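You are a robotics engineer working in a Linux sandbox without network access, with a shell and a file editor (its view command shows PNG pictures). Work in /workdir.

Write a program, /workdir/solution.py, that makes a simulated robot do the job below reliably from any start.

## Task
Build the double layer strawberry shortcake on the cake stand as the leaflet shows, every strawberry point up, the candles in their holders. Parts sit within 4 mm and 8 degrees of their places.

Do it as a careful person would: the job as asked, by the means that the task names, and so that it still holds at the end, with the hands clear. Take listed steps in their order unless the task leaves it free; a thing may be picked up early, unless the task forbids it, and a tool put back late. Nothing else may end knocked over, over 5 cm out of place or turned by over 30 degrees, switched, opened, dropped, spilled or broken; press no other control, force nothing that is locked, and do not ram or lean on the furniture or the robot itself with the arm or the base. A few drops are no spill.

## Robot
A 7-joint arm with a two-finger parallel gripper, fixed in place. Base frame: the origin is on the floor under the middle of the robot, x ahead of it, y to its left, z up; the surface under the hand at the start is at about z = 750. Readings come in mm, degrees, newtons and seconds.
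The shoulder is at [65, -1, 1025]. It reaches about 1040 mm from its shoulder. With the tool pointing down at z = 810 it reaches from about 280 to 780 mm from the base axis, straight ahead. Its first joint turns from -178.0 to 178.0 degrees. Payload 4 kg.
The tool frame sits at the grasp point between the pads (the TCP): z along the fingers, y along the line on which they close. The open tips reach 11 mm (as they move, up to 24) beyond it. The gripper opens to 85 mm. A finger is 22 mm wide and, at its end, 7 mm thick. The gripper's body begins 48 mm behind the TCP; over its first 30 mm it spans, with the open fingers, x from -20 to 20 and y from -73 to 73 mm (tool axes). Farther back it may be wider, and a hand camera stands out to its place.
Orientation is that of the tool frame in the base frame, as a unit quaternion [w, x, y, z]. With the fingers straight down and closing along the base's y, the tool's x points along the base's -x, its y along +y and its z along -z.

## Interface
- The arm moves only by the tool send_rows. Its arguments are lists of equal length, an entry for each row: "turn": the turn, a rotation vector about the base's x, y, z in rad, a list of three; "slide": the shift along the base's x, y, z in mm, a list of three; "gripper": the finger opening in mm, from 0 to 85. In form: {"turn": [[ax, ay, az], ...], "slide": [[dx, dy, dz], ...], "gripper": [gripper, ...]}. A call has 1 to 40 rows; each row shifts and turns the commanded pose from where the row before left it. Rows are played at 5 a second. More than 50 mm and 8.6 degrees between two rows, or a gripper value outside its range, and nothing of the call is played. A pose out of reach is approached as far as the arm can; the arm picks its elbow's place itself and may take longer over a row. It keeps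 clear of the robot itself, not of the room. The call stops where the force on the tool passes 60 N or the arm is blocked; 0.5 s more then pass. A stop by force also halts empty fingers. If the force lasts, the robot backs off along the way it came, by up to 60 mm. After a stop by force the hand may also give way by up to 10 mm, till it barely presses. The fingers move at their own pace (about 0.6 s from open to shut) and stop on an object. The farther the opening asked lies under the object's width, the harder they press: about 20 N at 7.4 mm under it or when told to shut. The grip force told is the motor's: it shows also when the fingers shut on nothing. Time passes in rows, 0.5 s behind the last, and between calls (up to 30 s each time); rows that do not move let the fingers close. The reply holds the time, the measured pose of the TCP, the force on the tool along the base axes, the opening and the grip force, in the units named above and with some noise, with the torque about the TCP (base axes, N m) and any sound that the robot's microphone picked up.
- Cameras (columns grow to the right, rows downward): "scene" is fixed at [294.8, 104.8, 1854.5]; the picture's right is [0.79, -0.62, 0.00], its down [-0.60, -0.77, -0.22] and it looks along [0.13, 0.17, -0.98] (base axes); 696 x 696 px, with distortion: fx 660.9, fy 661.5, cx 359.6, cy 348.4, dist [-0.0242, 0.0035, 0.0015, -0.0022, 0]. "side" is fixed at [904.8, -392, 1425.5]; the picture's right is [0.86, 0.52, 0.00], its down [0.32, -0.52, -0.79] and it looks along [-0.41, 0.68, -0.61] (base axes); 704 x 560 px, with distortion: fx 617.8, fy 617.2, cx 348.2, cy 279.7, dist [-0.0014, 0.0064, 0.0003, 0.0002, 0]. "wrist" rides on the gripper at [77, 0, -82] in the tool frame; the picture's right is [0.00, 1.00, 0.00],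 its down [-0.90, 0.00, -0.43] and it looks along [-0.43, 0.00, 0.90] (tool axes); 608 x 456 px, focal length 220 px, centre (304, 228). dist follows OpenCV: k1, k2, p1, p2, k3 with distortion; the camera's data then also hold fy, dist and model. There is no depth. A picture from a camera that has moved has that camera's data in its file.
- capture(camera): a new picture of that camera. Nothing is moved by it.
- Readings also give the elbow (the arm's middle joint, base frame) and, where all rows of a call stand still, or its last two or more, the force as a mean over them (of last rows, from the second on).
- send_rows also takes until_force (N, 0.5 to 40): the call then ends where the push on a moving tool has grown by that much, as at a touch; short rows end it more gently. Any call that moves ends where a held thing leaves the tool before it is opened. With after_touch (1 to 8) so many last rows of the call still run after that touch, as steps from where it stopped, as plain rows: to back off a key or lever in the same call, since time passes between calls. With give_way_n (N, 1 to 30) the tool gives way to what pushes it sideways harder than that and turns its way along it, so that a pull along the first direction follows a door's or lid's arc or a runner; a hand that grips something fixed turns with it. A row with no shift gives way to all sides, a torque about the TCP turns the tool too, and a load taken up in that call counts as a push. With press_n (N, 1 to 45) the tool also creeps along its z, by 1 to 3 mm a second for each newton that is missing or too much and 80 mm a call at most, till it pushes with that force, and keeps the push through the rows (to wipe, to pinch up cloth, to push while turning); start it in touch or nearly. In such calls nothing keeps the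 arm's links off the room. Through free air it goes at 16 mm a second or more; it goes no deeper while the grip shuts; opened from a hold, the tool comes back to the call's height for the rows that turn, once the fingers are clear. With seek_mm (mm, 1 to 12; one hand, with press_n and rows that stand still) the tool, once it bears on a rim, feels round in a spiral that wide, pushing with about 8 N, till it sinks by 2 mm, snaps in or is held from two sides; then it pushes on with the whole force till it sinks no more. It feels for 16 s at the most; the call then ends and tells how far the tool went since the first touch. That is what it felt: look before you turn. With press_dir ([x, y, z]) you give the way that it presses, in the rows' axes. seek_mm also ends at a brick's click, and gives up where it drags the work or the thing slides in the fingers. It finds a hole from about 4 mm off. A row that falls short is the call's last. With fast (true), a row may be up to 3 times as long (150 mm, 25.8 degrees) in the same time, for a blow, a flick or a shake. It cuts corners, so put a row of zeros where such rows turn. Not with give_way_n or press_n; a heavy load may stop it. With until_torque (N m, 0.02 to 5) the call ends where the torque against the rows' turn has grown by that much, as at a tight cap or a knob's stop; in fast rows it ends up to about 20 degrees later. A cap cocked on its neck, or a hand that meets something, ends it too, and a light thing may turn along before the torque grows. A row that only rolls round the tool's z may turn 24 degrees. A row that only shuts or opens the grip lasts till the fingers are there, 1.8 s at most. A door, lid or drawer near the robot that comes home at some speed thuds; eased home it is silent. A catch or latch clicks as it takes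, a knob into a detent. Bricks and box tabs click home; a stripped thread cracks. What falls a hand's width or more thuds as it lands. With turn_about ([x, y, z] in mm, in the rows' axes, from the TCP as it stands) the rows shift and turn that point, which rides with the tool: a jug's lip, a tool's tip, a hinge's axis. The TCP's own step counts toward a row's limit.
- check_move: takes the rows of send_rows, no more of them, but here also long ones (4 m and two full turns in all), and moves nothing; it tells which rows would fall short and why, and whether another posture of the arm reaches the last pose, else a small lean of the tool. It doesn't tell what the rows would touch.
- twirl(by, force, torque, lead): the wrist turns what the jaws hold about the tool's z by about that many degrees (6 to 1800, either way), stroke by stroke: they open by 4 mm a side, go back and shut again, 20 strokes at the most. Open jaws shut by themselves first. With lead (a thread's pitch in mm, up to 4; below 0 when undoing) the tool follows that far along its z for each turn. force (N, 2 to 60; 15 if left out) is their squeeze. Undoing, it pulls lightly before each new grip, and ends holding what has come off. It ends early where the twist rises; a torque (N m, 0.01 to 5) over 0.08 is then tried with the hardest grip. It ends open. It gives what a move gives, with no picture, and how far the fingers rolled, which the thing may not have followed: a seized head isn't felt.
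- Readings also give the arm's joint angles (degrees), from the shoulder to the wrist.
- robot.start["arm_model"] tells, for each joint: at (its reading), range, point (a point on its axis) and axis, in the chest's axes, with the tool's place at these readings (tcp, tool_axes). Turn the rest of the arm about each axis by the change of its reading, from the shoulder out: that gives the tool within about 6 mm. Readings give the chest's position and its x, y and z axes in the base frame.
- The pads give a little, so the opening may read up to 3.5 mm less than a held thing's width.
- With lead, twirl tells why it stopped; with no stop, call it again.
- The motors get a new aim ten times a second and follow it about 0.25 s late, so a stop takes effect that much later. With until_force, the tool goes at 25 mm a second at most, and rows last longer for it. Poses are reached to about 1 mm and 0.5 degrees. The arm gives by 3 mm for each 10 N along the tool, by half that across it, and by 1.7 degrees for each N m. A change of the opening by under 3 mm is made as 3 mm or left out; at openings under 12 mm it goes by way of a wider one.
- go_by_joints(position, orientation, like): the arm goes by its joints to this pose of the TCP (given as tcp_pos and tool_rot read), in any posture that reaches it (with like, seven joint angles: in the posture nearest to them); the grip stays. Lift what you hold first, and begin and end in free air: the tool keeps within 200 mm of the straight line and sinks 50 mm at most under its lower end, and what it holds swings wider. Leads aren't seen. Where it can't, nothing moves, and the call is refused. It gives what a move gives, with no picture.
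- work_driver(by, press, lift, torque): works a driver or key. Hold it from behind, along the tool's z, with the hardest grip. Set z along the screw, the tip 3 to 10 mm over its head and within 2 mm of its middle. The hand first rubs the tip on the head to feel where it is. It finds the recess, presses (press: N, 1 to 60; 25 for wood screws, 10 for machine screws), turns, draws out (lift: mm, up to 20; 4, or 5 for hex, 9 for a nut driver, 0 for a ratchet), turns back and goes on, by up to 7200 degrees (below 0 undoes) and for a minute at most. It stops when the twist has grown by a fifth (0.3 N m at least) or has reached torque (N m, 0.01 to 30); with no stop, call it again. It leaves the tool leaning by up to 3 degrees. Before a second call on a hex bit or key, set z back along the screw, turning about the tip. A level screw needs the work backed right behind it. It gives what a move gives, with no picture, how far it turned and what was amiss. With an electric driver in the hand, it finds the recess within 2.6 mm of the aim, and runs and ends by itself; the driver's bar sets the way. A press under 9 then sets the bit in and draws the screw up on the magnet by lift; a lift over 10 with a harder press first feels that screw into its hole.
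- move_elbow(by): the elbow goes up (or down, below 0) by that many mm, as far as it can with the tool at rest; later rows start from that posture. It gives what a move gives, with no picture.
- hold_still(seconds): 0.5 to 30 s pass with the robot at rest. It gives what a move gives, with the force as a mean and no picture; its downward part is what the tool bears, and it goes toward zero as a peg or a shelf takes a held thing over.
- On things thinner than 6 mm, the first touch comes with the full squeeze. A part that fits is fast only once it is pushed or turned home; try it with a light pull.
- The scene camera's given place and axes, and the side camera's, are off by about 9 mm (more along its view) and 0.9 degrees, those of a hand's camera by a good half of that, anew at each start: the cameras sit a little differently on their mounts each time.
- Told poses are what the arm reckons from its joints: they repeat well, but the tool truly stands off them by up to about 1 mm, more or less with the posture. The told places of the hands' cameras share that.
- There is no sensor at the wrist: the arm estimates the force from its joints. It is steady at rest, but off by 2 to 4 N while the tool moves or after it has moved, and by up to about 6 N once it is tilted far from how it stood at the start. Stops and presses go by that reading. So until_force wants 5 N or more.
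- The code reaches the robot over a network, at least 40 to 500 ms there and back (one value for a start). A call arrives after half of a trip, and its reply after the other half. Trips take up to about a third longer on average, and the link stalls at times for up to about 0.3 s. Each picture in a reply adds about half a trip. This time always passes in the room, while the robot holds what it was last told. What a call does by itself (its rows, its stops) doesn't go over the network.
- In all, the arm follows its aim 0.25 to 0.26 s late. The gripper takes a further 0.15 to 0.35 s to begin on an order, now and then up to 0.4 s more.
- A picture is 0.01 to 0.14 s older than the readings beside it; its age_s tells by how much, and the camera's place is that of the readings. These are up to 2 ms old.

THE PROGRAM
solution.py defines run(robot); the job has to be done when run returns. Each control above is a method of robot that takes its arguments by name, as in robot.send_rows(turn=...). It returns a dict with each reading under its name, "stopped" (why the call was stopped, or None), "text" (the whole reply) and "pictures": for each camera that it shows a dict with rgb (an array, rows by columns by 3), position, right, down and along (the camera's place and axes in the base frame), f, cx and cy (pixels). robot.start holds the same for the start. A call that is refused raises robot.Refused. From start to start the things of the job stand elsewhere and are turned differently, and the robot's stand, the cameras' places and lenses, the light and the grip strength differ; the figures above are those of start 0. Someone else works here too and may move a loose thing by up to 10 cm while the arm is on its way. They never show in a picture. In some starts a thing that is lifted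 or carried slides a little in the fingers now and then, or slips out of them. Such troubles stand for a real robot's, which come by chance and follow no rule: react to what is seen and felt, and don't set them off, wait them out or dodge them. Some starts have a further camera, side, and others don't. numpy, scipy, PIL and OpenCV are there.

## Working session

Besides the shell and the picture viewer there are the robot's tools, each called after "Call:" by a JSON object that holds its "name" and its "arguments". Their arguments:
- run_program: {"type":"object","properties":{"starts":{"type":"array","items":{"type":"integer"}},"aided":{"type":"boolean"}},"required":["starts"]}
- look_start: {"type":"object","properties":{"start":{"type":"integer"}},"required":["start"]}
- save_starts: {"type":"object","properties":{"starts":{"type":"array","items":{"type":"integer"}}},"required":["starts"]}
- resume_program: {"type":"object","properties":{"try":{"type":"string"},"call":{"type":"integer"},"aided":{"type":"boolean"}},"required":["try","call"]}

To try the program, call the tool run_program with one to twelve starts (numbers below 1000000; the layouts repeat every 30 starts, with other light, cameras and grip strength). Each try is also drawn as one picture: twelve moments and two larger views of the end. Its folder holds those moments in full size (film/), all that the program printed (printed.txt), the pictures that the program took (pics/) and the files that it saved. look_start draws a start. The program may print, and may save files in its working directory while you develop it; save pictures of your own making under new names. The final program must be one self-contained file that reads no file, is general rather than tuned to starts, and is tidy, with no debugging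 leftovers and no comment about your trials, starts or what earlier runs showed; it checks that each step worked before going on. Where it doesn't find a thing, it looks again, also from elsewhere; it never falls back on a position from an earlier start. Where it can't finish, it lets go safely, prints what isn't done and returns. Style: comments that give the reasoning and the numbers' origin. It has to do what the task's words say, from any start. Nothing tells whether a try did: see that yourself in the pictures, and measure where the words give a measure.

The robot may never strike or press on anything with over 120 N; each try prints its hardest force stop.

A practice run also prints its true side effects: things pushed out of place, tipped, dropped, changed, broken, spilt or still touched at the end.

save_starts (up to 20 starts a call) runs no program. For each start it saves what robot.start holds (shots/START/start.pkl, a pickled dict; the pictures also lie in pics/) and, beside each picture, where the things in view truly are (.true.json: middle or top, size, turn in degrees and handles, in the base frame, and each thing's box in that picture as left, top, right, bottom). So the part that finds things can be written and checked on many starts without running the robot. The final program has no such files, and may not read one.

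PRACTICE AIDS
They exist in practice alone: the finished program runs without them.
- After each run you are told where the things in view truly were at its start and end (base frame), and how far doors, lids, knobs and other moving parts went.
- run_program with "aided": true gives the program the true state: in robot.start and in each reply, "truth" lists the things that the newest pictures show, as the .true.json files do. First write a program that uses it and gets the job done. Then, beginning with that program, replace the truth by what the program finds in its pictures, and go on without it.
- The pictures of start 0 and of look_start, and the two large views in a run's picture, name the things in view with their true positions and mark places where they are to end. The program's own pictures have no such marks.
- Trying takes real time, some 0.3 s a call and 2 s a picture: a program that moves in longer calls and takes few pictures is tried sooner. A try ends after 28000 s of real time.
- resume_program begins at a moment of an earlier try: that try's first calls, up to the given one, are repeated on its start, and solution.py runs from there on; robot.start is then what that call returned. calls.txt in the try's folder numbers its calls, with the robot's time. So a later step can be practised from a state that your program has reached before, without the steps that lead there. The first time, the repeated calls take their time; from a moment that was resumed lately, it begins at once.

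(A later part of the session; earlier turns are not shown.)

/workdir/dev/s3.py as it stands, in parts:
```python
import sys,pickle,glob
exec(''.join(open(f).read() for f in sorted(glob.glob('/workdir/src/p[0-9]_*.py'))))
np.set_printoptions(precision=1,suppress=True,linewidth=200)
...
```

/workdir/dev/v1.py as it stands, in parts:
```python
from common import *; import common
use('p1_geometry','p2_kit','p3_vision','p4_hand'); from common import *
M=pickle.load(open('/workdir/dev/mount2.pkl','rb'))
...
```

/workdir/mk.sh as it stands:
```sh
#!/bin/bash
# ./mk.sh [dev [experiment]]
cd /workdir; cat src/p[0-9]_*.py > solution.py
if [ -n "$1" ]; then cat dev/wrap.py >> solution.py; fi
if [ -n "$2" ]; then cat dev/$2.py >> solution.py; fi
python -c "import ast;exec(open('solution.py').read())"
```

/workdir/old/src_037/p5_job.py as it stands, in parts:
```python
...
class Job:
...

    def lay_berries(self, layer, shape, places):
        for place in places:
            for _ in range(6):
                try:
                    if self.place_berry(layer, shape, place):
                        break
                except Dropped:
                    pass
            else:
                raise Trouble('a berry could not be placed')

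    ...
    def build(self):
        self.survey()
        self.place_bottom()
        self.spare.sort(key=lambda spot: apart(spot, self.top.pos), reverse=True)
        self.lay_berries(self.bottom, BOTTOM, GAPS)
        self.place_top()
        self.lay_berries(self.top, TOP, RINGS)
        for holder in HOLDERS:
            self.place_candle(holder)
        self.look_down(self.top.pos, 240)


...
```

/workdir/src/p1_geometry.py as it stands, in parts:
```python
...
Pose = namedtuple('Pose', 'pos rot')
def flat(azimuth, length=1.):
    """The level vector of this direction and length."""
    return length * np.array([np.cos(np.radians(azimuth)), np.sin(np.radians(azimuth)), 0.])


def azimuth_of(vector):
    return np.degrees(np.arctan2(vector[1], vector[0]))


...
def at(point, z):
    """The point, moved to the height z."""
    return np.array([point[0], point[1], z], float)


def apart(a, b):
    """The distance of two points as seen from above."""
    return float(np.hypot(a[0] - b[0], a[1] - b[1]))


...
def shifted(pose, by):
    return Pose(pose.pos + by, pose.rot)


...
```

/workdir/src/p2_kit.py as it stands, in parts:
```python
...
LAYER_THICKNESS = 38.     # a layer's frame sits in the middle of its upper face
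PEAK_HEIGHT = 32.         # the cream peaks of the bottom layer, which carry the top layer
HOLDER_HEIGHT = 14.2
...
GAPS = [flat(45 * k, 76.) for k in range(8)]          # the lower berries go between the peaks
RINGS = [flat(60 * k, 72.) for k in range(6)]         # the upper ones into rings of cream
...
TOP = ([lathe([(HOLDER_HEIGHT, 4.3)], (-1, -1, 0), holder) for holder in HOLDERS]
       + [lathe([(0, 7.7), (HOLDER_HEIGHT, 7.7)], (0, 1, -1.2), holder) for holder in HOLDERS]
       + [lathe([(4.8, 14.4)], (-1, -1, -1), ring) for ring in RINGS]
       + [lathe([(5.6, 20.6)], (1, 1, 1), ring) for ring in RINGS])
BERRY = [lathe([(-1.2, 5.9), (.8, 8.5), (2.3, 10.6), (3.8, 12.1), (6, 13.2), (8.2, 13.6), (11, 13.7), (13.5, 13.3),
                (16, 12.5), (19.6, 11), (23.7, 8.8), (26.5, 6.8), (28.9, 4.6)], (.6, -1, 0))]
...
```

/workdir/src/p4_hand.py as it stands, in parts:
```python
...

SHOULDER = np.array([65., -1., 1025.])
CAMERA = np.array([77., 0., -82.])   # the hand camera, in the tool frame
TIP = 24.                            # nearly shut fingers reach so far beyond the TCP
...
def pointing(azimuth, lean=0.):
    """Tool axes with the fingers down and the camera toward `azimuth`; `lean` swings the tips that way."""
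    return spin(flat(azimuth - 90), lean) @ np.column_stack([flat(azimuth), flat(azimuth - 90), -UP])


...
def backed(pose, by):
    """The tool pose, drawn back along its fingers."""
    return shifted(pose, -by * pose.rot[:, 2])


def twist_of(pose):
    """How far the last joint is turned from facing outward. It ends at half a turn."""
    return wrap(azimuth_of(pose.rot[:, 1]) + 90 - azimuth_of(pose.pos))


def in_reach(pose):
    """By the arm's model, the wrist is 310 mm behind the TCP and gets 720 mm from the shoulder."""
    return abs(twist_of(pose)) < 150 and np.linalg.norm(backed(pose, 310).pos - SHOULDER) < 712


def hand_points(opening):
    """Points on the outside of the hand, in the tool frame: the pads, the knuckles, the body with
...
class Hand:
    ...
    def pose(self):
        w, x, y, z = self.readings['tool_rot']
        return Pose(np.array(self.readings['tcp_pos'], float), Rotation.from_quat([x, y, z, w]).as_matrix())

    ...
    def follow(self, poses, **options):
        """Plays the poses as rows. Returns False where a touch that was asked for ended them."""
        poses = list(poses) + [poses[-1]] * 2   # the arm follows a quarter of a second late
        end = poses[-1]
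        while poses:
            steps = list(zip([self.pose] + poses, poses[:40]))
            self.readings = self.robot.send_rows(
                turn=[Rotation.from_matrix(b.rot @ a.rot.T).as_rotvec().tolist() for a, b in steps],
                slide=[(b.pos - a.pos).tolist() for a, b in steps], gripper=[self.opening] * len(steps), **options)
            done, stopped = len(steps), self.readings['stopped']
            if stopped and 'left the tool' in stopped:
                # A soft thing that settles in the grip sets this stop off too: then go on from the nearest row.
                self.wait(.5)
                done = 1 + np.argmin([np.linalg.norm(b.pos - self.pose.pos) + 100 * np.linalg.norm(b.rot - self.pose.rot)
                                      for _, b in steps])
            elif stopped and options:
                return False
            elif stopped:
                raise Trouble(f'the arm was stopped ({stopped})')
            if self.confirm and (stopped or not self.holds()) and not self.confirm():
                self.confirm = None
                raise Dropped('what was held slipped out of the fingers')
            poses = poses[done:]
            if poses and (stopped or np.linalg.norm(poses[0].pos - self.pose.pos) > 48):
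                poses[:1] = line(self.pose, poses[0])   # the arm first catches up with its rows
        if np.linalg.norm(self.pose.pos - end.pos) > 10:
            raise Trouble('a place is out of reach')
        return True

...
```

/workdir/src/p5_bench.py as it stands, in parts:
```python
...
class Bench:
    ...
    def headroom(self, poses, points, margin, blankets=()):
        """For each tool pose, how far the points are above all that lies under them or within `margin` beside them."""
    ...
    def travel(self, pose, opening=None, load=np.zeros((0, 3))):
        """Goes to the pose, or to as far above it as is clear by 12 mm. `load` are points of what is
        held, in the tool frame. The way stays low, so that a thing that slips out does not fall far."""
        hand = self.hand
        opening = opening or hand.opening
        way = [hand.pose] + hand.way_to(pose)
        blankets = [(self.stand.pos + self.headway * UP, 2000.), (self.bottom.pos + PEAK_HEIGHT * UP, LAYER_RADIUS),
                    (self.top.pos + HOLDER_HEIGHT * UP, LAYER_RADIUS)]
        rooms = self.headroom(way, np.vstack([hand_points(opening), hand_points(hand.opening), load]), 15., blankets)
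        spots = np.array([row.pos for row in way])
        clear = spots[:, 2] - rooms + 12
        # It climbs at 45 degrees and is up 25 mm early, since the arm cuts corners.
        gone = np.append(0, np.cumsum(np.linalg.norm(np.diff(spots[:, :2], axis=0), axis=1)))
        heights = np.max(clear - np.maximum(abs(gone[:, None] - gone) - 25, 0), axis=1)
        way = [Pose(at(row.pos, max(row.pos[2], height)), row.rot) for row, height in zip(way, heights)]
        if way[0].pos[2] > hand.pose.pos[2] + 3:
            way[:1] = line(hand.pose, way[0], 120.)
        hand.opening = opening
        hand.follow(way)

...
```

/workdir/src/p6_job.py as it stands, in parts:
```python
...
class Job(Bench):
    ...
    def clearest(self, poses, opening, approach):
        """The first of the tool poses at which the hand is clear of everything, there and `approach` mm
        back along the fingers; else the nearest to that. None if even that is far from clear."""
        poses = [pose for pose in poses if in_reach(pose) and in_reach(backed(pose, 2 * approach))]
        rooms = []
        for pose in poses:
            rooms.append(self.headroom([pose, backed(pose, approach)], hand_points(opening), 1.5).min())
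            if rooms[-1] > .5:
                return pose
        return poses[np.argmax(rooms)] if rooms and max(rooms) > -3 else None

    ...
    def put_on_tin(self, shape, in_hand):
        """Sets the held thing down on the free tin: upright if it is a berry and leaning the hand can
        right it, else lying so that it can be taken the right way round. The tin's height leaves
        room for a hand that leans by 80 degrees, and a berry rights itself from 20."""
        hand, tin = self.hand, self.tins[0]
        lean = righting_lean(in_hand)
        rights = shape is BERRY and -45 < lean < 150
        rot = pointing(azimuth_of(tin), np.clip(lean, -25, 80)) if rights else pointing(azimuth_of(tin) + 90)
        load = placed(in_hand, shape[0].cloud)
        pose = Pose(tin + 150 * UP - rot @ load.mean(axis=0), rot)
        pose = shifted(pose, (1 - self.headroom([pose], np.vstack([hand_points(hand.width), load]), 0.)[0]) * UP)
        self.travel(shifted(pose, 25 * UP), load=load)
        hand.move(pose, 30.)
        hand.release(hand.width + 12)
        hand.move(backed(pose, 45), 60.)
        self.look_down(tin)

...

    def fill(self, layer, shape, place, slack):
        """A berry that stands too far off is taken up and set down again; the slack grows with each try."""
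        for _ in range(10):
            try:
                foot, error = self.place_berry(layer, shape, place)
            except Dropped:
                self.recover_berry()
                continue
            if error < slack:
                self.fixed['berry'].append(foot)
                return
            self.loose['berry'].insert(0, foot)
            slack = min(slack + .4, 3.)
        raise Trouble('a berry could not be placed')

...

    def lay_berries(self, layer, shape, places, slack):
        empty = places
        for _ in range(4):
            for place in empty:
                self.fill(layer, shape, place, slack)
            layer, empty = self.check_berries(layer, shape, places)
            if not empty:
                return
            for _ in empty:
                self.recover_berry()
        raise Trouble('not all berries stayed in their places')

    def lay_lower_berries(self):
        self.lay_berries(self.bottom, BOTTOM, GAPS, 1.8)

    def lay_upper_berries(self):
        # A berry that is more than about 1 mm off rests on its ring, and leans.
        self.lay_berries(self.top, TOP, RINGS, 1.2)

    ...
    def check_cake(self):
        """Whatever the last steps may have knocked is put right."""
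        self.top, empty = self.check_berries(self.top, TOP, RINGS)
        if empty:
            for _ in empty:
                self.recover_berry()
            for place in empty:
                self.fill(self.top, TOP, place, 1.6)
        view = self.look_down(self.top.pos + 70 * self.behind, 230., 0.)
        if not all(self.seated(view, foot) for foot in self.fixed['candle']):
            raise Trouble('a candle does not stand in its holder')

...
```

```bash
cd /workdir && cat > dev/sub.py <<'E'
def sub(path,a,b):
    path='/workdir/src/'+{'1':'p1_geometry','2':'p2_kit','3':'p3_vision','4':'p4_hand','5':'p5_bench','6':'p6_job'}[path]+'.py' if len(path)==1 else path
    s=open(path).read(); assert s.count(a)==1,(path,a,s.count(a)); open(path,'w').write(s.replace(a,b))
E
python - <<'E'
exec(open('dev/sub.py').read())
sub('4','''SHOULDER = np.array([65., -1., 1025.])
''','''SHOULDER = np.array([60., 0., 1025.])
''')
sub('4','''def in_reach(pose):
    """By the arm's model, the wrist is 310 mm behind the TCP and gets 720 mm from the shoulder."""
    return abs(twist_of(pose)) < 150 and np.linalg.norm(backed(pose, 310).pos - SHOULDER) < 712
''','''def reachable(pose):
    """The tool pose, drawn toward the robot as far as need be. By the arm's model the wrist is
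    310 mm behind the TCP, and gets 735 mm from the shoulder."""
    arm = backed(pose, 310).pos - SHOULDER
    beyond = np.hypot(*arm[:2]) - np.sqrt(max(733 ** 2 - arm[2] ** 2, 0))
    return shifted(pose, flat(azimuth_of(arm), -max(beyond, 0)))


def in_reach(pose):
    return abs(twist_of(pose)) < 150 and apart(reachable(pose).pos, pose.pos) == 0
''')
sub('4','''        poses = list(poses) + [poses[-1]] * 2   # the arm follows a quarter of a second late
''','''        # The last row is repeated, as the arm follows a quarter of a second late.
        poses = [reachable(pose) for pose in poses + poses[-1:] * 2]
''')
sub('5','''        rooms = self.headroom(way, np.vstack([hand_points(opening), hand_points(hand.opening), load]), 15., blankets)
        spots = np.array([row.pos for row in way])
        clear = spots[:, 2] - rooms + 12
        # It climbs at 45 degrees and is up 25 mm early, since the arm cuts corners.
        gone = np.append(0, np.cumsum(np.linalg.norm(np.diff(spots[:, :2], axis=0), axis=1)))
        heights = np.max(clear - np.maximum(abs(gone[:, None] - gone) - 25, 0), axis=1)
        way = [Pose(at(row.pos, max(row.pos[2], height)), row.rot) for row, height in zip(way, heights)]
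''','''        points = np.vstack([hand_points(opening), hand_points(hand.opening), load])
        for _ in range(2):   # once more, as a row that is raised may have to come nearer, over something else
            spots = np.array([row.pos for row in way])
            clear = spots[:, 2] - self.headroom(way, points, 15., blankets) + 12
            # It climbs at 45 degrees and is up 25 mm early, since the arm cuts corners.
            gone = np.append(0, np.cumsum(np.linalg.norm(np.diff(spots[:, :2], axis=0), axis=1)))
            heights = np.max(clear - np.maximum(abs(gone[:, None] - gone) - 25, 0), axis=1)
            way = [reachable(Pose(at(row.pos, max(row.pos[2], height)), row.rot)) for row, height in zip(way, heights)]
''')
sub('6','''if in_reach(pose) and in_reach(backed(pose, 2 * approach))]''','''if in_reach(pose) and in_reach(backed(pose, approach))]''')
sub('6','''        rot = pointing(azimuth_of(tin), np.clip(lean, -25, 80)) if rights else pointing(azimuth_of(tin) + 90)
''','''        if rights:   # a hand that leans backward is only in reach if it is turned aside
            rot = pointing(azimuth_of(tin) + 110 * (lean < 0), np.clip(lean, -25, 80))
        else:
            rot = pointing(azimuth_of(tin) + 90)
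''')
sub('6','''        rights = shape is BERRY and -45 < lean < 150
        if rights: ''','''        if shape is BERRY and -45 < lean < 150: ''')
sub('2','PEAK_HEIGHT = 32.         #','PEAK_HEIGHT = 32.6        #')
sub('6','''    def fill(self, layer, shape, place, slack):
        """A berry that stands too far off is taken up and set down again; the slack grows with each try."""
''','''    def fill(self, layer, shape, place):
        """A berry that stands too far off is taken up and set down again. It has 1.8 mm of play in a
        ring; with the layer's own error that keeps it well within 4 mm. The slack grows with each try."""
        slack = 1.8
''')
sub('6','def lay_berries(self, layer, shape, places, slack):','def lay_berries(self, layer, shape, places):')
sub('6','self.fill(layer, shape, place, slack)','self.fill(layer, shape, place)')
sub('6','BOTTOM, GAPS, 1.8)','BOTTOM, GAPS)')
sub('6','''        # A berry that is more than about 1 mm off rests on its ring, and leans.
        self.lay_berries(self.top, TOP, RINGS, 1.2)''','''        self.lay_berries(self.top, TOP, RINGS)''')
sub('6','self.fill(self.top, TOP, place, 1.6)','self.fill(self.top, TOP, place)')
E
grep -n "put_on_tin(self" -A18 src/p6_job.py; ./mk.sh dev
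```

```text
237:    def put_on_tin(self, shape, in_hand):
238-        """Sets the held thing down on the free tin: upright if it is a berry and leaning the hand can
239-        right it, else lying so that it can be taken the right way round. The tin's height leaves
240-        room for a hand that leans by 80 degrees, and a berry rights itself from 20."""
241-        hand, tin = self.hand, self.tins[0]
242-        lean = righting_lean(in_hand)
243-        if shape is BERRY and -45 < lean < 150:   # a hand that leans backward is only in reach if it is turned aside
244-            rot = pointing(azimuth_of(tin) + 110 * (lean < 0), np.clip(lean, -25, 80))
245-        else:
246-            rot = pointing(azimuth_of(tin) + 90)
247-        load = placed(in_hand, shape[0].cloud)
248-        pose = Pose(tin + 150 * UP - rot @ load.mean(axis=0), rot)
249-        pose = shifted(pose, (1 - self.headroom([pose], np.vstack([hand_points(hand.width), load]), 0.)[0]) * UP)
250-        self.travel(shifted(pose, 25 * UP), load=load)
251-        hand.move(pose, 30.)
252-        hand.release(hand.width + 12)
253-        hand.move(backed(pose, 45), 60.)
254-        self.look_down(tin)
255-
```

Call:
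{"name": "run_program", "arguments": {"starts": [1,2,3,4,5,7,8,10,11,13,17,18], "aided": true}}

```text
start 1: the program ran to its end; ended at 1069 s after 580 calls; force stops 0; side effects: none; picture: runs/054_start1/film.png
truly, at the start (base frame, mm): cake stand middle [544.0, 365.0, 777.0], turned -45.0 degrees; bottom sponge layer middle [361.0, 585.0, 825.0], turned -35.0 degrees; top sponge layer middle [763.0, 181.0, 816.0], turned -35.0 degrees; hulled strawberry middle [295.0, 349.0, 777.0], turned -45.0 degrees; hulled strawberry middle [316.0, 421.0, 777.0], turned 2.0 degrees; hulled strawberry middle [241.0, 397.0, 777.0], turned 49.0 degrees; hulled strawberry middle [265.0, 472.0, 777.0], turned 96.0 degrees; hulled strawberry middle [194.0, 452.0, 777.0], turned 143.0 degrees; hulled strawberry middle [210.0, 519.0, 777.0], turned -170.0 degrees; hulled strawberry middle [145.0, 505.0, 777.0], turned -123.0 degrees; hulled strawberry middle [526.0, 114.0, 777.0], turned -76.0 degrees; hulled strawberry middle [596.0, 133.0, 777.0], turned -29.0 degrees; hulled strawberry middle [581.0, 67.0, 777.0], turned 18.0 degrees; hulled strawberry middle [646.0, 81.0, 777.0], turned 65.0 degrees; hulled strawberry middle [630.0, 14.0, 777.0], turned 112.0 degrees; hulled strawberry middle [701.0, 34.0, 777.0], turned 159.0 degrees
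truly, at the end (base frame, mm): cake stand middle [544.0, 365.0, 777.0], turned -45.0 degrees; bottom sponge layer middle [545.0, 366.0, 821.0], turned -45.0 degrees; top sponge layer middle [544.0, 365.0, 883.0], turned -46.0 degrees; hulled strawberry middle [546.0, 293.0, 840.0], turned -69.0 degrees; hulled strawberry middle [494.0, 314.0, 840.0], turned -20.0 degrees; hulled strawberry middle [471.0, 366.0, 840.0], turned 28.0 degrees; hulled strawberry middle [493.0, 420.0, 840.0], turned 76.0 degrees; hulled strawberry middle [545.0, 440.0, 840.0], turned 115.0 degrees; hulled strawberry middle [598.0, 419.0, 840.0], turned 157.0 degrees; hulled strawberry middle [620.0, 367.0, 840.0], turned -167.0 degrees; hulled strawberry middle [598.0, 314.0, 840.0], turned -60.0 degrees; hulled strawberry middle [495.0, 417.0, 911.0], turned -1.0 degrees; hulled strawberry middle [614.0, 383.0, 911.0], turned 43.0 degrees; hulled strawberry middle [526.0, 296.0, 911.0], turned 87.0 degrees; hulled strawberry middle [564.0, 434.0, 911.0], turned 149.0 degrees; hulled strawberry middle [475.0, 348.0, 911.0], turned -169.0 degrees
The cake is built.

start 2: the program ran to its end; ended at 902 s after 491 calls; force stops 0; side effects: none; picture: runs/054_start2/film.png
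truly, at the start (base frame, mm): cake stand middle [532.0, 380.0, 777.0], turned -44.0 degrees; bottom sponge layer middle [346.0, 597.0, 825.0], turned -34.0 degrees; top sponge layer middle [753.0, 198.0, 816.0], turned -34.0 degrees; hulled strawberry middle [282.0, 361.0, 777.0], turned -44.0 degrees; hulled strawberry middle [303.0, 433.0, 777.0], turned 3.0 degrees; hulled strawberry middle [228.0, 408.0, 777.0], turned 50.0 degrees; hulled strawberry middle [251.0, 483.0, 777.0], turned 97.0 degrees; hulled strawberry middle [180.0, 462.0, 777.0], turned 144.0 degrees; hulled strawberry middle [195.0, 529.0, 777.0], turned -169.0 degrees; hulled strawberry middle [131.0, 515.0, 777.0], turned -122.0 degrees; hulled strawberry middle [517.0, 129.0, 777.0], turned -75.0 degrees; hulled strawberry middle [587.0, 148.0, 777.0], turned -28.0 degrees; hulled strawberry middle [572.0, 82.0, 777.0], turned 19.0 degrees; hulled strawberry middle [637.0, 97.0, 777.0], turned 66.0 degrees; hulled strawberry middle [621.0, 30.0, 777.0], turned 113.0 degrees; hulled strawberry middle [693.0, 51.0, 777.0], turned 160.0 degrees
truly, at the end (base frame, mm): cake stand middle [532.0, 380.0, 777.0], turned -44.0 degrees; bottom sponge layer middle [532.0, 380.0, 821.0], turned -44.0 degrees; top sponge layer middle [532.0, 379.0, 883.0], turned -44.0 degrees; hulled strawberry middle [533.0, 305.0, 840.0], turned -68.0 degrees; hulled strawberry middle [480.0, 326.0, 840.0], turned -18.0 degrees; hulled strawberry middle [457.0, 378.0, 840.0], turned 34.0 degrees; hulled strawberry middle [479.0, 433.0, 840.0], turned 77.0 degrees; hulled strawberry middle [531.0, 455.0, 840.0], turned 115.0 degrees; hulled strawberry middle [584.0, 434.0, 840.0], turned 158.0 degrees;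 hulled strawberry middle [608.0, 381.0, 840.0], turned -166.0 degrees; hulled strawberry middle [585.0, 328.0, 840.0], turned -59.0 degrees; hulled strawberry middle [481.0, 429.0, 911.0], turned 0.0 degrees; hulled strawberry middle [601.0, 398.0, 911.0], turned 44.0 degrees; hulled strawberry middle [515.0, 309.0, 911.0], turned 89.0 degrees; hulled strawberry middle [550.0, 448.0, 911.0], turned 149.0 degrees; hulled strawberry middle [463.0, 360.0, 911.0], turned -167.0 degrees
The cake is built.

start 3: the program ran to its end; ended at 897 s after 516 calls; force stops 0; side effects: none; picture: runs/054_start3/film.png
truly, at the start (base frame, mm): cake stand middle [547.0, 365.0, 777.0], turned -45.0 degrees; bottom sponge layer middle [363.0, 584.0, 825.0], turned -35.0 degrees; top sponge layer middle [767.0, 181.0, 816.0], turned -35.0 degrees; hulled strawberry middle [298.0, 349.0, 777.0], turned -45.0 degrees; hulled strawberry middle [319.0, 421.0, 777.0], turned 2.0 degrees; hulled strawberry middle [244.0, 397.0, 777.0], turned 49.0 degrees; hulled strawberry middle [268.0, 471.0, 777.0], turned 96.0 degrees; hulled strawberry middle [196.0, 451.0, 777.0], turned 143.0 degrees; hulled strawberry middle [212.0, 518.0, 777.0], turned -170.0 degrees; hulled strawberry middle [148.0, 504.0, 777.0], turned -123.0 degrees; hulled strawberry middle [530.0, 114.0, 777.0], turned -76.0 degrees; hulled strawberry middle [600.0, 133.0, 777.0], turned -29.0 degrees; hulled strawberry middle [585.0, 67.0, 777.0], turned 18.0 degrees; hulled strawberry middle [650.0, 81.0, 777.0], turned 65.0 degrees; hulled strawberry middle [633.0, 14.0, 777.0], turned 112.0 degrees; hulled strawberry middle [705.0, 34.0, 777.0], turned 159.0 degrees
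truly, at the end (base frame, mm): cake stand middle [547.0, 365.0, 777.0], turned -45.0 degrees; bottom sponge layer middle [547.0, 365.0, 821.0], turned -45.0 degrees; top sponge layer middle [546.0, 365.0, 883.0], turned -45.0 degrees; hulled strawberry middle [546.0, 291.0, 840.0], turned -67.0 degrees; hulled strawberry middle [493.0, 312.0, 840.0], turned -19.0 degrees; hulled strawberry middle [472.0, 366.0, 840.0], turned 29.0 degrees; hulled strawberry middle [493.0, 418.0, 840.0], turned 76.0 degrees; hulled strawberry middle [547.0, 441.0, 840.0], turned 115.0 degrees; hulled strawberry middle [599.0, 420.0, 840.0], turned 157.0 degrees; hulled strawberry middle [623.0, 365.0, 840.0], turned -166.0 degrees; hulled strawberry middle [600.0, 312.0, 840.0], turned -61.0 degrees; hulled strawberry middle [497.0, 414.0, 911.0], turned 1.0 degrees; hulled strawberry middle [615.0, 384.0, 911.0], turned 43.0 degrees; hulled strawberry middle [527.0, 296.0, 911.0], turned 90.0 degrees; hulled strawberry middle [566.0, 433.0, 911.0], turned 150.0 degrees; hulled strawberry middle [478.0, 345.0, 911.0], turned -169.0 degrees
The cake is built.

start 4: the program ran to its end; ended at 1057 s after 511 calls; force stops 0; side effects: none; picture: runs/054_start4/film.png
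truly, at the start (base frame, mm): cake stand middle [547.0, 365.0, 777.0], turned -45.0 degrees; bottom sponge layer middle [363.0, 584.0, 825.0], turned -35.0 degrees; top sponge layer middle [767.0, 181.0, 816.0], turned -35.0 degrees; hulled strawberry middle [298.0, 349.0, 777.0], turned -45.0 degrees; hulled strawberry middle [319.0, 421.0, 777.0], turned 2.0 degrees; hulled strawberry middle [244.0, 397.0, 777.0], turned 49.0 degrees; hulled strawberry middle [268.0, 471.0, 777.0], turned 96.0 degrees; hulled strawberry middle [197.0, 451.0, 777.0], turned 143.0 degrees; hulled strawberry middle [212.0, 518.0, 777.0], turned -170.0 degrees; hulled strawberry middle [148.0, 504.0, 777.0], turned -123.0 degrees; hulled strawberry middle [530.0, 114.0, 777.0], turned -76.0 degrees; hulled strawberry middle [600.0, 133.0, 777.0], turned -29.0 degrees; hulled strawberry middle [585.0, 67.0, 777.0], turned 18.0 degrees; hulled strawberry middle [650.0, 81.0, 777.0], turned 65.0 degrees; hulled strawberry middle [633.0, 14.0, 777.0], turned 112.0 degrees; hulled strawberry middle [705.0, 34.0, 777.0], turned 159.0 degrees
truly, at the end (base frame, mm): cake stand middle [547.0, 365.0, 777.0], turned -45.0 degrees; bottom sponge layer middle [548.0, 365.0, 821.0], turned -45.0 degrees; top sponge layer middle [546.0, 366.0, 883.0], turned -44.0 degrees; hulled strawberry middle [547.0, 291.0, 840.0], turned -67.0 degrees; hulled strawberry middle [499.0, 313.0, 840.0], turned -19.0 degrees; hulled strawberry middle [477.0, 366.0, 840.0], turned 28.0 degrees; hulled strawberry middle [495.0, 416.0, 840.0], turned 94.0 degrees; hulled strawberry middle [548.0, 439.0, 840.0], turned 115.0 degrees; hulled strawberry middle [602.0, 418.0, 840.0], turned 156.0 degrees;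 hulled strawberry middle [624.0, 364.0, 840.0], turned -166.0 degrees; hulled strawberry middle [601.0, 311.0, 840.0], turned -60.0 degrees; hulled strawberry middle [496.0, 414.0, 911.0], turned 0.0 degrees; hulled strawberry middle [614.0, 386.0, 911.0], turned 43.0 degrees; hulled strawberry middle [528.0, 296.0, 911.0], turned 91.0 degrees; hulled strawberry middle [563.0, 434.0, 911.0], turned 150.0 degrees; hulled strawberry middle [478.0, 345.0, 911.0], turned -167.0 degrees
The cake is built.

start 5: the program ran to its end; ended at 1014 s after 513 calls; force stops 0; side effects: none; picture: runs/054_start5/film.png
truly, at the start (base frame, mm): cake stand middle [539.0, 379.0, 777.0], turned -45.0 degrees; bottom sponge layer middle [355.0, 598.0, 825.0], turned -35.0 degrees; top sponge layer middle [758.0, 195.0, 816.0], turned -35.0 degrees; hulled strawberry middle [289.0, 363.0, 777.0], turned -45.0 degrees; hulled strawberry middle [311.0, 435.0, 777.0], turned 2.0 degrees; hulled strawberry middle [236.0, 411.0, 777.0], turned 49.0 degrees; hulled strawberry middle [259.0, 485.0, 777.0], turned 96.0 degrees; hulled strawberry middle [188.0, 465.0, 777.0], turned 143.0 degrees; hulled strawberry middle [204.0, 532.0, 777.0], turned -170.0 degrees; hulled strawberry middle [139.0, 518.0, 777.0], turned -123.0 degrees; hulled strawberry middle [521.0, 128.0, 777.0], turned -76.0 degrees; hulled strawberry middle [591.0, 147.0, 777.0], turned -29.0 degrees; hulled strawberry middle [576.0, 81.0, 777.0], turned 18.0 degrees; hulled strawberry middle [641.0, 95.0, 777.0], turned 65.0 degrees; hulled strawberry middle [625.0, 28.0, 777.0], turned 112.0 degrees; hulled strawberry middle [696.0, 48.0, 777.0], turned 159.0 degrees
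truly, at the end (base frame, mm): cake stand middle [539.0, 379.0, 777.0], turned -45.0 degrees; bottom sponge layer middle [538.0, 380.0, 821.0], turned -45.0 degrees; top sponge layer middle [537.0, 378.0, 883.0], turned -46.0 degrees; hulled strawberry middle [537.0, 307.0, 840.0], turned -68.0 degrees; hulled strawberry middle [485.0, 329.0, 840.0], turned -19.0 degrees; hulled strawberry middle [464.0, 379.0, 840.0], turned 27.0 degrees; hulled strawberry middle [485.0, 431.0, 840.0], turned 76.0 degrees; hulled strawberry middle [537.0, 454.0, 840.0], turned 115.0 degrees; hulled strawberry middle [590.0, 434.0, 840.0], turned 157.0 degrees; hulled strawberry middle [613.0, 379.0, 840.0], turned -166.0 degrees; hulled strawberry middle [590.0, 327.0, 840.0], turned -61.0 degrees; hulled strawberry middle [487.0, 430.0, 911.0], turned -2.0 degrees; hulled strawberry middle [607.0, 395.0, 911.0], turned 43.0 degrees; hulled strawberry middle [517.0, 309.0, 911.0], turned 88.0 degrees; hulled strawberry middle [557.0, 448.0, 911.0], turned 148.0 degrees; hulled strawberry middle [467.0, 360.0, 911.0], turned -168.0 degrees
The cake is built.

start 7: the program ran to its end; ended at 1030 s after 503 calls; force stops 0; side effects: none; picture: runs/054_start7/film.png
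truly, at the start (base frame, mm): cake stand middle [570.0, 347.0, 777.0], turned -45.0 degrees; bottom sponge layer middle [387.0, 567.0, 825.0], turned -35.0 degrees; top sponge layer middle [788.0, 163.0, 816.0], turned -35.0 degrees; hulled strawberry middle [320.0, 332.0, 777.0], turned -45.0 degrees; hulled strawberry middle [342.0, 404.0, 777.0], turned 2.0 degrees; hulled strawberry middle [267.0, 380.0, 777.0], turned 49.0 degrees; hulled strawberry middle [290.0, 455.0, 777.0], turned 96.0 degrees; hulled strawberry middle [219.0, 435.0, 777.0], turned 143.0 degrees; hulled strawberry middle [236.0, 502.0, 777.0], turned -170.0 degrees; hulled strawberry middle [171.0, 488.0, 777.0], turned -123.0 degrees; hulled strawberry middle [552.0, 97.0, 777.0], turned -76.0 degrees; hulled strawberry middle [622.0, 115.0, 777.0], turned -29.0 degrees; hulled strawberry middle [606.0, 49.0, 777.0], turned 18.0 degrees; hulled strawberry middle [671.0, 63.0, 777.0], turned 65.0 degrees; hulled strawberry middle [655.0, -4.0, 777.0], turned 112.0 degrees; hulled strawberry middle [726.0, 16.0, 777.0], turned 159.0 degrees
truly, at the end (base frame, mm): cake stand middle [570.0, 347.0, 777.0], turned -45.0 degrees; bottom sponge layer middle [570.0, 348.0, 821.0], turned -45.0 degrees; top sponge layer middle [570.0, 346.0, 883.0], turned -43.0 degrees; hulled strawberry middle [567.0, 273.0, 840.0], turned -66.0 degrees; hulled strawberry middle [517.0, 293.0, 840.0], turned -19.0 degrees; hulled strawberry middle [493.0, 348.0, 840.0], turned 30.0 degrees; hulled strawberry middle [515.0, 401.0, 840.0], turned 76.0 degrees; hulled strawberry middle [568.0, 422.0, 840.0], turned 116.0 degrees; hulled strawberry middle [624.0, 401.0, 840.0], turned 158.0 degrees; hulled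 strawberry middle [645.0, 348.0, 840.0], turned -166.0 degrees; hulled strawberry middle [621.0, 293.0, 840.0], turned -61.0 degrees; hulled strawberry middle [517.0, 395.0, 911.0], turned -1.0 degrees; hulled strawberry middle [639.0, 367.0, 911.0], turned 43.0 degrees; hulled strawberry middle [554.0, 276.0, 911.0], turned 87.0 degrees; hulled strawberry middle [586.0, 417.0, 911.0], turned 149.0 degrees; hulled strawberry middle [501.0, 326.0, 911.0], turned -171.0 degrees
The cake is built.

start 8: the program ran to its end; ended at 847 s after 463 calls; force stops 0; side effects: none; picture: runs/054_start8/film.png
truly, at the start (base frame, mm): cake stand middle [535.0, 376.0, 777.0], turned -45.0 degrees; bottom sponge layer middle [351.0, 595.0, 825.0], turned -35.0 degrees; top sponge layer middle [755.0, 192.0, 816.0], turned -35.0 degrees; hulled strawberry middle [286.0, 359.0, 777.0], turned -45.0 degrees; hulled strawberry middle [307.0, 431.0, 777.0], turned 2.0 degrees; hulled strawberry middle [232.0, 407.0, 777.0], turned 49.0 degrees; hulled strawberry middle [255.0, 482.0, 777.0], turned 96.0 degrees; hulled strawberry middle [184.0, 461.0, 777.0], turned 143.0 degrees; hulled strawberry middle [200.0, 528.0, 777.0], turned -170.0 degrees; hulled strawberry middle [135.0, 514.0, 777.0], turned -123.0 degrees; hulled strawberry middle [518.0, 125.0, 777.0], turned -76.0 degrees; hulled strawberry middle [588.0, 144.0, 777.0], turned -29.0 degrees; hulled strawberry middle [573.0, 78.0, 777.0], turned 18.0 degrees; hulled strawberry middle [638.0, 92.0, 777.0], turned 65.0 degrees; hulled strawberry middle [622.0, 25.0, 777.0], turned 112.0 degrees; hulled strawberry middle [693.0, 46.0, 777.0], turned 159.0 degrees
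truly, at the end (base frame, mm): cake stand middle [535.0, 376.0, 777.0], turned -45.0 degrees; bottom sponge layer middle [536.0, 376.0, 821.0], turned -45.0 degrees; top sponge layer middle [535.0, 376.0, 883.0], turned -44.0 degrees; hulled strawberry middle [536.0, 301.0, 840.0], turned -68.0 degrees; hulled strawberry middle [483.0, 324.0, 840.0], turned -19.0 degrees; hulled strawberry middle [461.0, 375.0, 840.0], turned 29.0 degrees; hulled strawberry middle [481.0, 429.0, 840.0], turned 76.0 degrees; hulled strawberry middle [534.0, 451.0, 840.0], turned 114.0 degrees; hulled strawberry middle [590.0, 430.0, 840.0], turned 148.0 degrees; hulled strawberry middle [611.0, 376.0, 840.0], turned -165.0 degrees; hulled strawberry middle [588.0, 322.0, 840.0], turned -60.0 degrees; hulled strawberry middle [483.0, 427.0, 911.0], turned 0.0 degrees; hulled strawberry middle [604.0, 395.0, 911.0], turned 44.0 degrees; hulled strawberry middle [517.0, 307.0, 911.0], turned 89.0 degrees; hulled strawberry middle [553.0, 446.0, 911.0], turned 150.0 degrees; hulled strawberry middle [465.0, 356.0, 911.0], turned -167.0 degrees
The cake is built.

start 10: the program ran to its end; ended at 805 s after 436 calls; force stops 0; side effects: none; picture: runs/054_start10/film.png
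truly, at the start (base frame, mm): cake stand middle [556.0, 353.0, 777.0], turned -45.0 degrees; bottom sponge layer middle [372.0, 572.0, 825.0], turned -35.0 degrees; top sponge layer middle [775.0, 170.0, 816.0], turned -35.0 degrees; hulled strawberry middle [306.0, 337.0, 777.0], turned -45.0 degrees; hulled strawberry middle [327.0, 409.0, 777.0], turned 2.0 degrees; hulled strawberry middle [252.0, 385.0, 777.0], turned 49.0 degrees; hulled strawberry middle [276.0, 459.0, 777.0], turned 96.0 degrees; hulled strawberry middle [205.0, 439.0, 777.0], turned 143.0 degrees; hulled strawberry middle [221.0, 506.0, 777.0], turned -170.0 degrees; hulled strawberry middle [156.0, 492.0, 777.0], turned -123.0 degrees; hulled strawberry middle [539.0, 103.0, 777.0], turned -76.0 degrees; hulled strawberry middle [609.0, 122.0, 777.0], turned -29.0 degrees; hulled strawberry middle [594.0, 56.0, 777.0], turned 18.0 degrees; hulled strawberry middle [659.0, 70.0, 777.0], turned 65.0 degrees; hulled strawberry middle [643.0, 3.0, 777.0], turned 112.0 degrees; hulled strawberry middle [714.0, 23.0, 777.0], turned 159.0 degrees
truly, at the end (base frame, mm): cake stand middle [556.0, 353.0, 777.0], turned -45.0 degrees; bottom sponge layer middle [556.0, 354.0, 821.0], turned -44.0 degrees; top sponge layer middle [556.0, 353.0, 883.0], turned -45.0 degrees; hulled strawberry middle [555.0, 279.0, 840.0], turned -66.0 degrees; hulled strawberry middle [502.0, 300.0, 840.0], turned -18.0 degrees; hulled strawberry middle [480.0, 352.0, 840.0], turned 28.0 degrees; hulled strawberry middle [501.0, 405.0, 840.0], turned 76.0 degrees; hulled strawberry middle [555.0, 429.0, 840.0], turned 115.0 degrees; hulled strawberry middle [611.0, 408.0, 840.0], turned 157.0 degrees; hulled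 strawberry middle [633.0, 355.0, 840.0], turned -165.0 degrees; hulled strawberry middle [607.0, 300.0, 840.0], turned -60.0 degrees; hulled strawberry middle [507.0, 403.0, 911.0], turned 0.0 degrees; hulled strawberry middle [625.0, 372.0, 911.0], turned 43.0 degrees; hulled strawberry middle [538.0, 285.0, 911.0], turned 87.0 degrees; hulled strawberry middle [576.0, 422.0, 911.0], turned 149.0 degrees; hulled strawberry middle [488.0, 334.0, 911.0], turned -168.0 degrees
The cake is built.

start 11: the program ran to its end; ended at 111 s after 39 calls; force stops 0; side effects: none; picture: runs/054_start11/film.png
truly, at the start (base frame, mm): cake stand middle [547.0, 365.0, 777.0], turned -45.0 degrees; bottom sponge layer middle [363.0, 584.0, 825.0], turned -35.0 degrees; top sponge layer middle [767.0, 181.0, 816.0], turned -35.0 degrees; hulled strawberry middle [298.0, 349.0, 777.0], turned -45.0 degrees; hulled strawberry middle [319.0, 421.0, 777.0], turned 2.0 degrees; hulled strawberry middle [244.0, 397.0, 777.0], turned 49.0 degrees; hulled strawberry middle [268.0, 471.0, 777.0], turned 96.0 degrees; hulled strawberry middle [197.0, 451.0, 777.0], turned 143.0 degrees; hulled strawberry middle [212.0, 518.0, 777.0], turned -170.0 degrees; hulled strawberry middle [148.0, 504.0, 777.0], turned -123.0 degrees; hulled strawberry middle [530.0, 114.0, 777.0], turned -76.0 degrees; hulled strawberry middle [600.0, 133.0, 777.0], turned -29.0 degrees; hulled strawberry middle [585.0, 67.0, 777.0], turned 18.0 degrees; hulled strawberry middle [650.0, 81.0, 777.0], turned 65.0 degrees; hulled strawberry middle [633.0, 14.0, 777.0], turned 112.0 degrees; hulled strawberry middle [705.0, 34.0, 777.0], turned 159.0 degrees
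truly, at the end (base frame, mm): cake stand middle [547.0, 365.0, 777.0], turned -45.0 degrees; bottom sponge layer middle [363.0, 584.0, 825.0], turned -35.0 degrees; top sponge layer middle [767.0, 181.0, 816.0], turned -35.0 degrees; hulled strawberry middle [298.0, 349.0, 777.0], turned -45.0 degrees; hulled strawberry middle [319.0, 421.0, 777.0], turned 2.0 degrees; hulled strawberry middle [244.0, 397.0, 777.0], turned 49.0 degrees; hulled strawberry middle [268.0, 471.0, 777.0], turned 96.0 degrees; hulled strawberry middle [197.0, 451.0, 777.0], turned 143.0 degrees; hulled strawberry middle [212.0, 518.0, 777.0], turned -170.0 degrees; hulled strawberry middle [148.0, 504.0, 777.0], turned -123.0 degrees; hulled strawberry middle [530.0, 114.0, 777.0], turned -76.0 degrees; hulled strawberry middle [600.0, 133.0, 777.0], turned -29.0 degrees; hulled strawberry middle [585.0, 67.0, 777.0], turned 18.0 degrees; hulled strawberry middle [650.0, 81.0, 777.0], turned 65.0 degrees; hulled strawberry middle [633.0, 14.0, 777.0], turned 112.0 degrees; hulled strawberry middle [705.0, 34.0, 777.0], turned 159.0 degrees
Stopped, as the bottom layer could not be drawn onto the stand. Not done: the bottom layer, the eight lower berries, the top layer, the six upper berries, the candles, the last check

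start 13: the program ran to its end; ended at 942 s after 471 calls; force stops 0; side effects: none; picture: runs/054_start13/film.png
truly, at the start (base frame, mm): cake stand middle [547.0, 365.0, 777.0], turned -45.0 degrees; bottom sponge layer middle [363.0, 584.0, 825.0], turned -35.0 degrees; top sponge layer middle [767.0, 181.0, 816.0], turned -35.0 degrees; hulled strawberry middle [298.0, 349.0, 777.0], turned -45.0 degrees; hulled strawberry middle [319.0, 421.0, 777.0], turned 2.0 degrees; hulled strawberry middle [244.0, 397.0, 777.0], turned 49.0 degrees; hulled strawberry middle [268.0, 471.0, 777.0], turned 96.0 degrees; hulled strawberry middle [196.0, 451.0, 777.0], turned 143.0 degrees; hulled strawberry middle [212.0, 518.0, 777.0], turned -170.0 degrees; hulled strawberry middle [148.0, 504.0, 777.0], turned -123.0 degrees; hulled strawberry middle [530.0, 114.0, 777.0], turned -76.0 degrees; hulled strawberry middle [600.0, 133.0, 777.0], turned -29.0 degrees; hulled strawberry middle [585.0, 67.0, 777.0], turned 18.0 degrees; hulled strawberry middle [650.0, 81.0, 777.0], turned 65.0 degrees; hulled strawberry middle [633.0, 14.0, 777.0], turned 112.0 degrees; hulled strawberry middle [705.0, 34.0, 777.0], turned 159.0 degrees
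truly, at the end (base frame, mm): cake stand middle [547.0, 365.0, 777.0], turned -45.0 degrees; bottom sponge layer middle [548.0, 366.0, 821.0], turned -45.0 degrees; top sponge layer middle [545.0, 366.0, 883.0], turned -44.0 degrees; hulled strawberry middle [545.0, 291.0, 840.0], turned -71.0 degrees; hulled strawberry middle [493.0, 313.0, 840.0], turned -18.0 degrees; hulled strawberry middle [471.0, 366.0, 840.0], turned 29.0 degrees; hulled strawberry middle [493.0, 420.0, 840.0], turned 74.0 degrees; hulled strawberry middle [546.0, 441.0, 840.0], turned 116.0 degrees; hulled strawberry middle [601.0, 420.0, 840.0], turned 156.0 degrees; hulled strawberry middle [623.0, 365.0, 840.0], turned -166.0 degrees; hulled strawberry middle [598.0, 312.0, 840.0], turned -60.0 degrees; hulled strawberry middle [495.0, 416.0, 911.0], turned 1.0 degrees; hulled strawberry middle [614.0, 385.0, 911.0], turned 44.0 degrees; hulled strawberry middle [527.0, 297.0, 911.0], turned 87.0 degrees; hulled strawberry middle [564.0, 436.0, 911.0], turned 150.0 degrees; hulled strawberry middle [477.0, 346.0, 911.0], turned -168.0 degrees
The cake is built.

start 17: the program ran to its end; ended at 961 s after 507 calls; force stops 0; side effects: none; picture: runs/054_start17/film.png
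truly, at the start (base frame, mm): cake stand middle [547.0, 365.0, 777.0], turned -45.0 degrees; bottom sponge layer middle [363.0, 584.0, 825.0], turned -35.0 degrees; top sponge layer middle [767.0, 181.0, 816.0], turned -35.0 degrees; hulled strawberry middle [298.0, 349.0, 777.0], turned -45.0 degrees; hulled strawberry middle [319.0, 421.0, 777.0], turned 2.0 degrees; hulled strawberry middle [244.0, 397.0, 777.0], turned 49.0 degrees; hulled strawberry middle [268.0, 471.0, 777.0], turned 96.0 degrees; hulled strawberry middle [197.0, 451.0, 777.0], turned 143.0 degrees; hulled strawberry middle [212.0, 518.0, 777.0], turned -170.0 degrees; hulled strawberry middle [148.0, 504.0, 777.0], turned -123.0 degrees; hulled strawberry middle [530.0, 114.0, 777.0], turned -76.0 degrees; hulled strawberry middle [600.0, 133.0, 777.0], turned -29.0 degrees; hulled strawberry middle [585.0, 67.0, 777.0], turned 18.0 degrees; hulled strawberry middle [650.0, 81.0, 777.0], turned 65.0 degrees; hulled strawberry middle [633.0, 14.0, 777.0], turned 112.0 degrees; hulled strawberry middle [705.0, 34.0, 777.0], turned 159.0 degrees
truly, at the end (base frame, mm): cake stand middle [547.0, 365.0, 777.0], turned -45.0 degrees; bottom sponge layer middle [547.0, 365.0, 821.0], turned -45.0 degrees; top sponge layer middle [547.0, 364.0, 883.0], turned -46.0 degrees; hulled strawberry middle [545.0, 289.0, 840.0], turned -71.0 degrees; hulled strawberry middle [494.0, 311.0, 840.0], turned -18.0 degrees; hulled strawberry middle [471.0, 364.0, 840.0], turned 29.0 degrees; hulled strawberry middle [492.0, 417.0, 840.0], turned 76.0 degrees; hulled strawberry middle [545.0, 440.0, 840.0], turned 114.0 degrees; hulled strawberry middle [603.0, 417.0, 840.0], turned 158.0 degrees;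 hulled strawberry middle [624.0, 365.0, 840.0], turned -165.0 degrees; hulled strawberry middle [598.0, 311.0, 840.0], turned -61.0 degrees; hulled strawberry middle [497.0, 415.0, 911.0], turned -1.0 degrees; hulled strawberry middle [616.0, 381.0, 911.0], turned 43.0 degrees; hulled strawberry middle [527.0, 294.0, 911.0], turned 88.0 degrees; hulled strawberry middle [566.0, 432.0, 911.0], turned 149.0 degrees; hulled strawberry middle [477.0, 347.0, 911.0], turned -167.0 degrees
The cake is built.

start 18: the program ran to its end; ended at 953 s after 483 calls; force stops 0; side effects: none; picture: runs/054_start18/film.png
truly, at the start (base frame, mm): cake stand middle [547.0, 365.0, 777.0], turned -45.0 degrees; bottom sponge layer middle [363.0, 584.0, 825.0], turned -35.0 degrees; top sponge layer middle [767.0, 181.0, 816.0], turned -35.0 degrees; hulled strawberry middle [298.0, 349.0, 777.0], turned -45.0 degrees; hulled strawberry middle [319.0, 421.0, 777.0], turned 2.0 degrees; hulled strawberry middle [244.0, 397.0, 777.0], turned 49.0 degrees; hulled strawberry middle [268.0, 471.0, 777.0], turned 96.0 degrees; hulled strawberry middle [197.0, 451.0, 777.0], turned 143.0 degrees; hulled strawberry middle [212.0, 518.0, 777.0], turned -170.0 degrees; hulled strawberry middle [148.0, 504.0, 777.0], turned -123.0 degrees; hulled strawberry middle [530.0, 114.0, 777.0], turned -76.0 degrees; hulled strawberry middle [600.0, 133.0, 777.0], turned -29.0 degrees; hulled strawberry middle [585.0, 67.0, 777.0], turned 18.0 degrees; hulled strawberry middle [650.0, 81.0, 777.0], turned 65.0 degrees; hulled strawberry middle [633.0, 14.0, 777.0], turned 112.0 degrees; hulled strawberry middle [705.0, 34.0, 777.0], turned 159.0 degrees
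truly, at the end (base frame, mm): cake stand middle [547.0, 365.0, 777.0], turned -45.0 degrees; bottom sponge layer middle [548.0, 366.0, 821.0], turned -45.0 degrees; top sponge layer middle [547.0, 365.0, 883.0], turned -45.0 degrees; hulled strawberry middle [549.0, 291.0, 840.0], turned -67.0 degrees; hulled strawberry middle [495.0, 312.0, 840.0], turned -19.0 degrees; hulled strawberry middle [473.0, 365.0, 840.0], turned 28.0 degrees; hulled strawberry middle [496.0, 418.0, 840.0], turned 75.0 degrees; hulled strawberry middle [548.0, 441.0, 840.0], turned 116.0 degrees; hulled strawberry middle [600.0, 420.0, 840.0], turned 156.0 degrees; hulled strawberry middle [623.0, 365.0, 840.0], turned -164.0 degrees; hulled strawberry middle [601.0, 313.0, 840.0], turned -61.0 degrees; hulled strawberry middle [498.0, 414.0, 911.0], turned 2.0 degrees; hulled strawberry middle [615.0, 383.0, 911.0], turned 43.0 degrees; hulled strawberry middle [528.0, 296.0, 911.0], turned 87.0 degrees; hulled strawberry middle [566.0, 433.0, 911.0], turned 150.0 degrees; hulled strawberry middle [478.0, 345.0, 911.0], turned -168.0 degrees
The cake is built.
```

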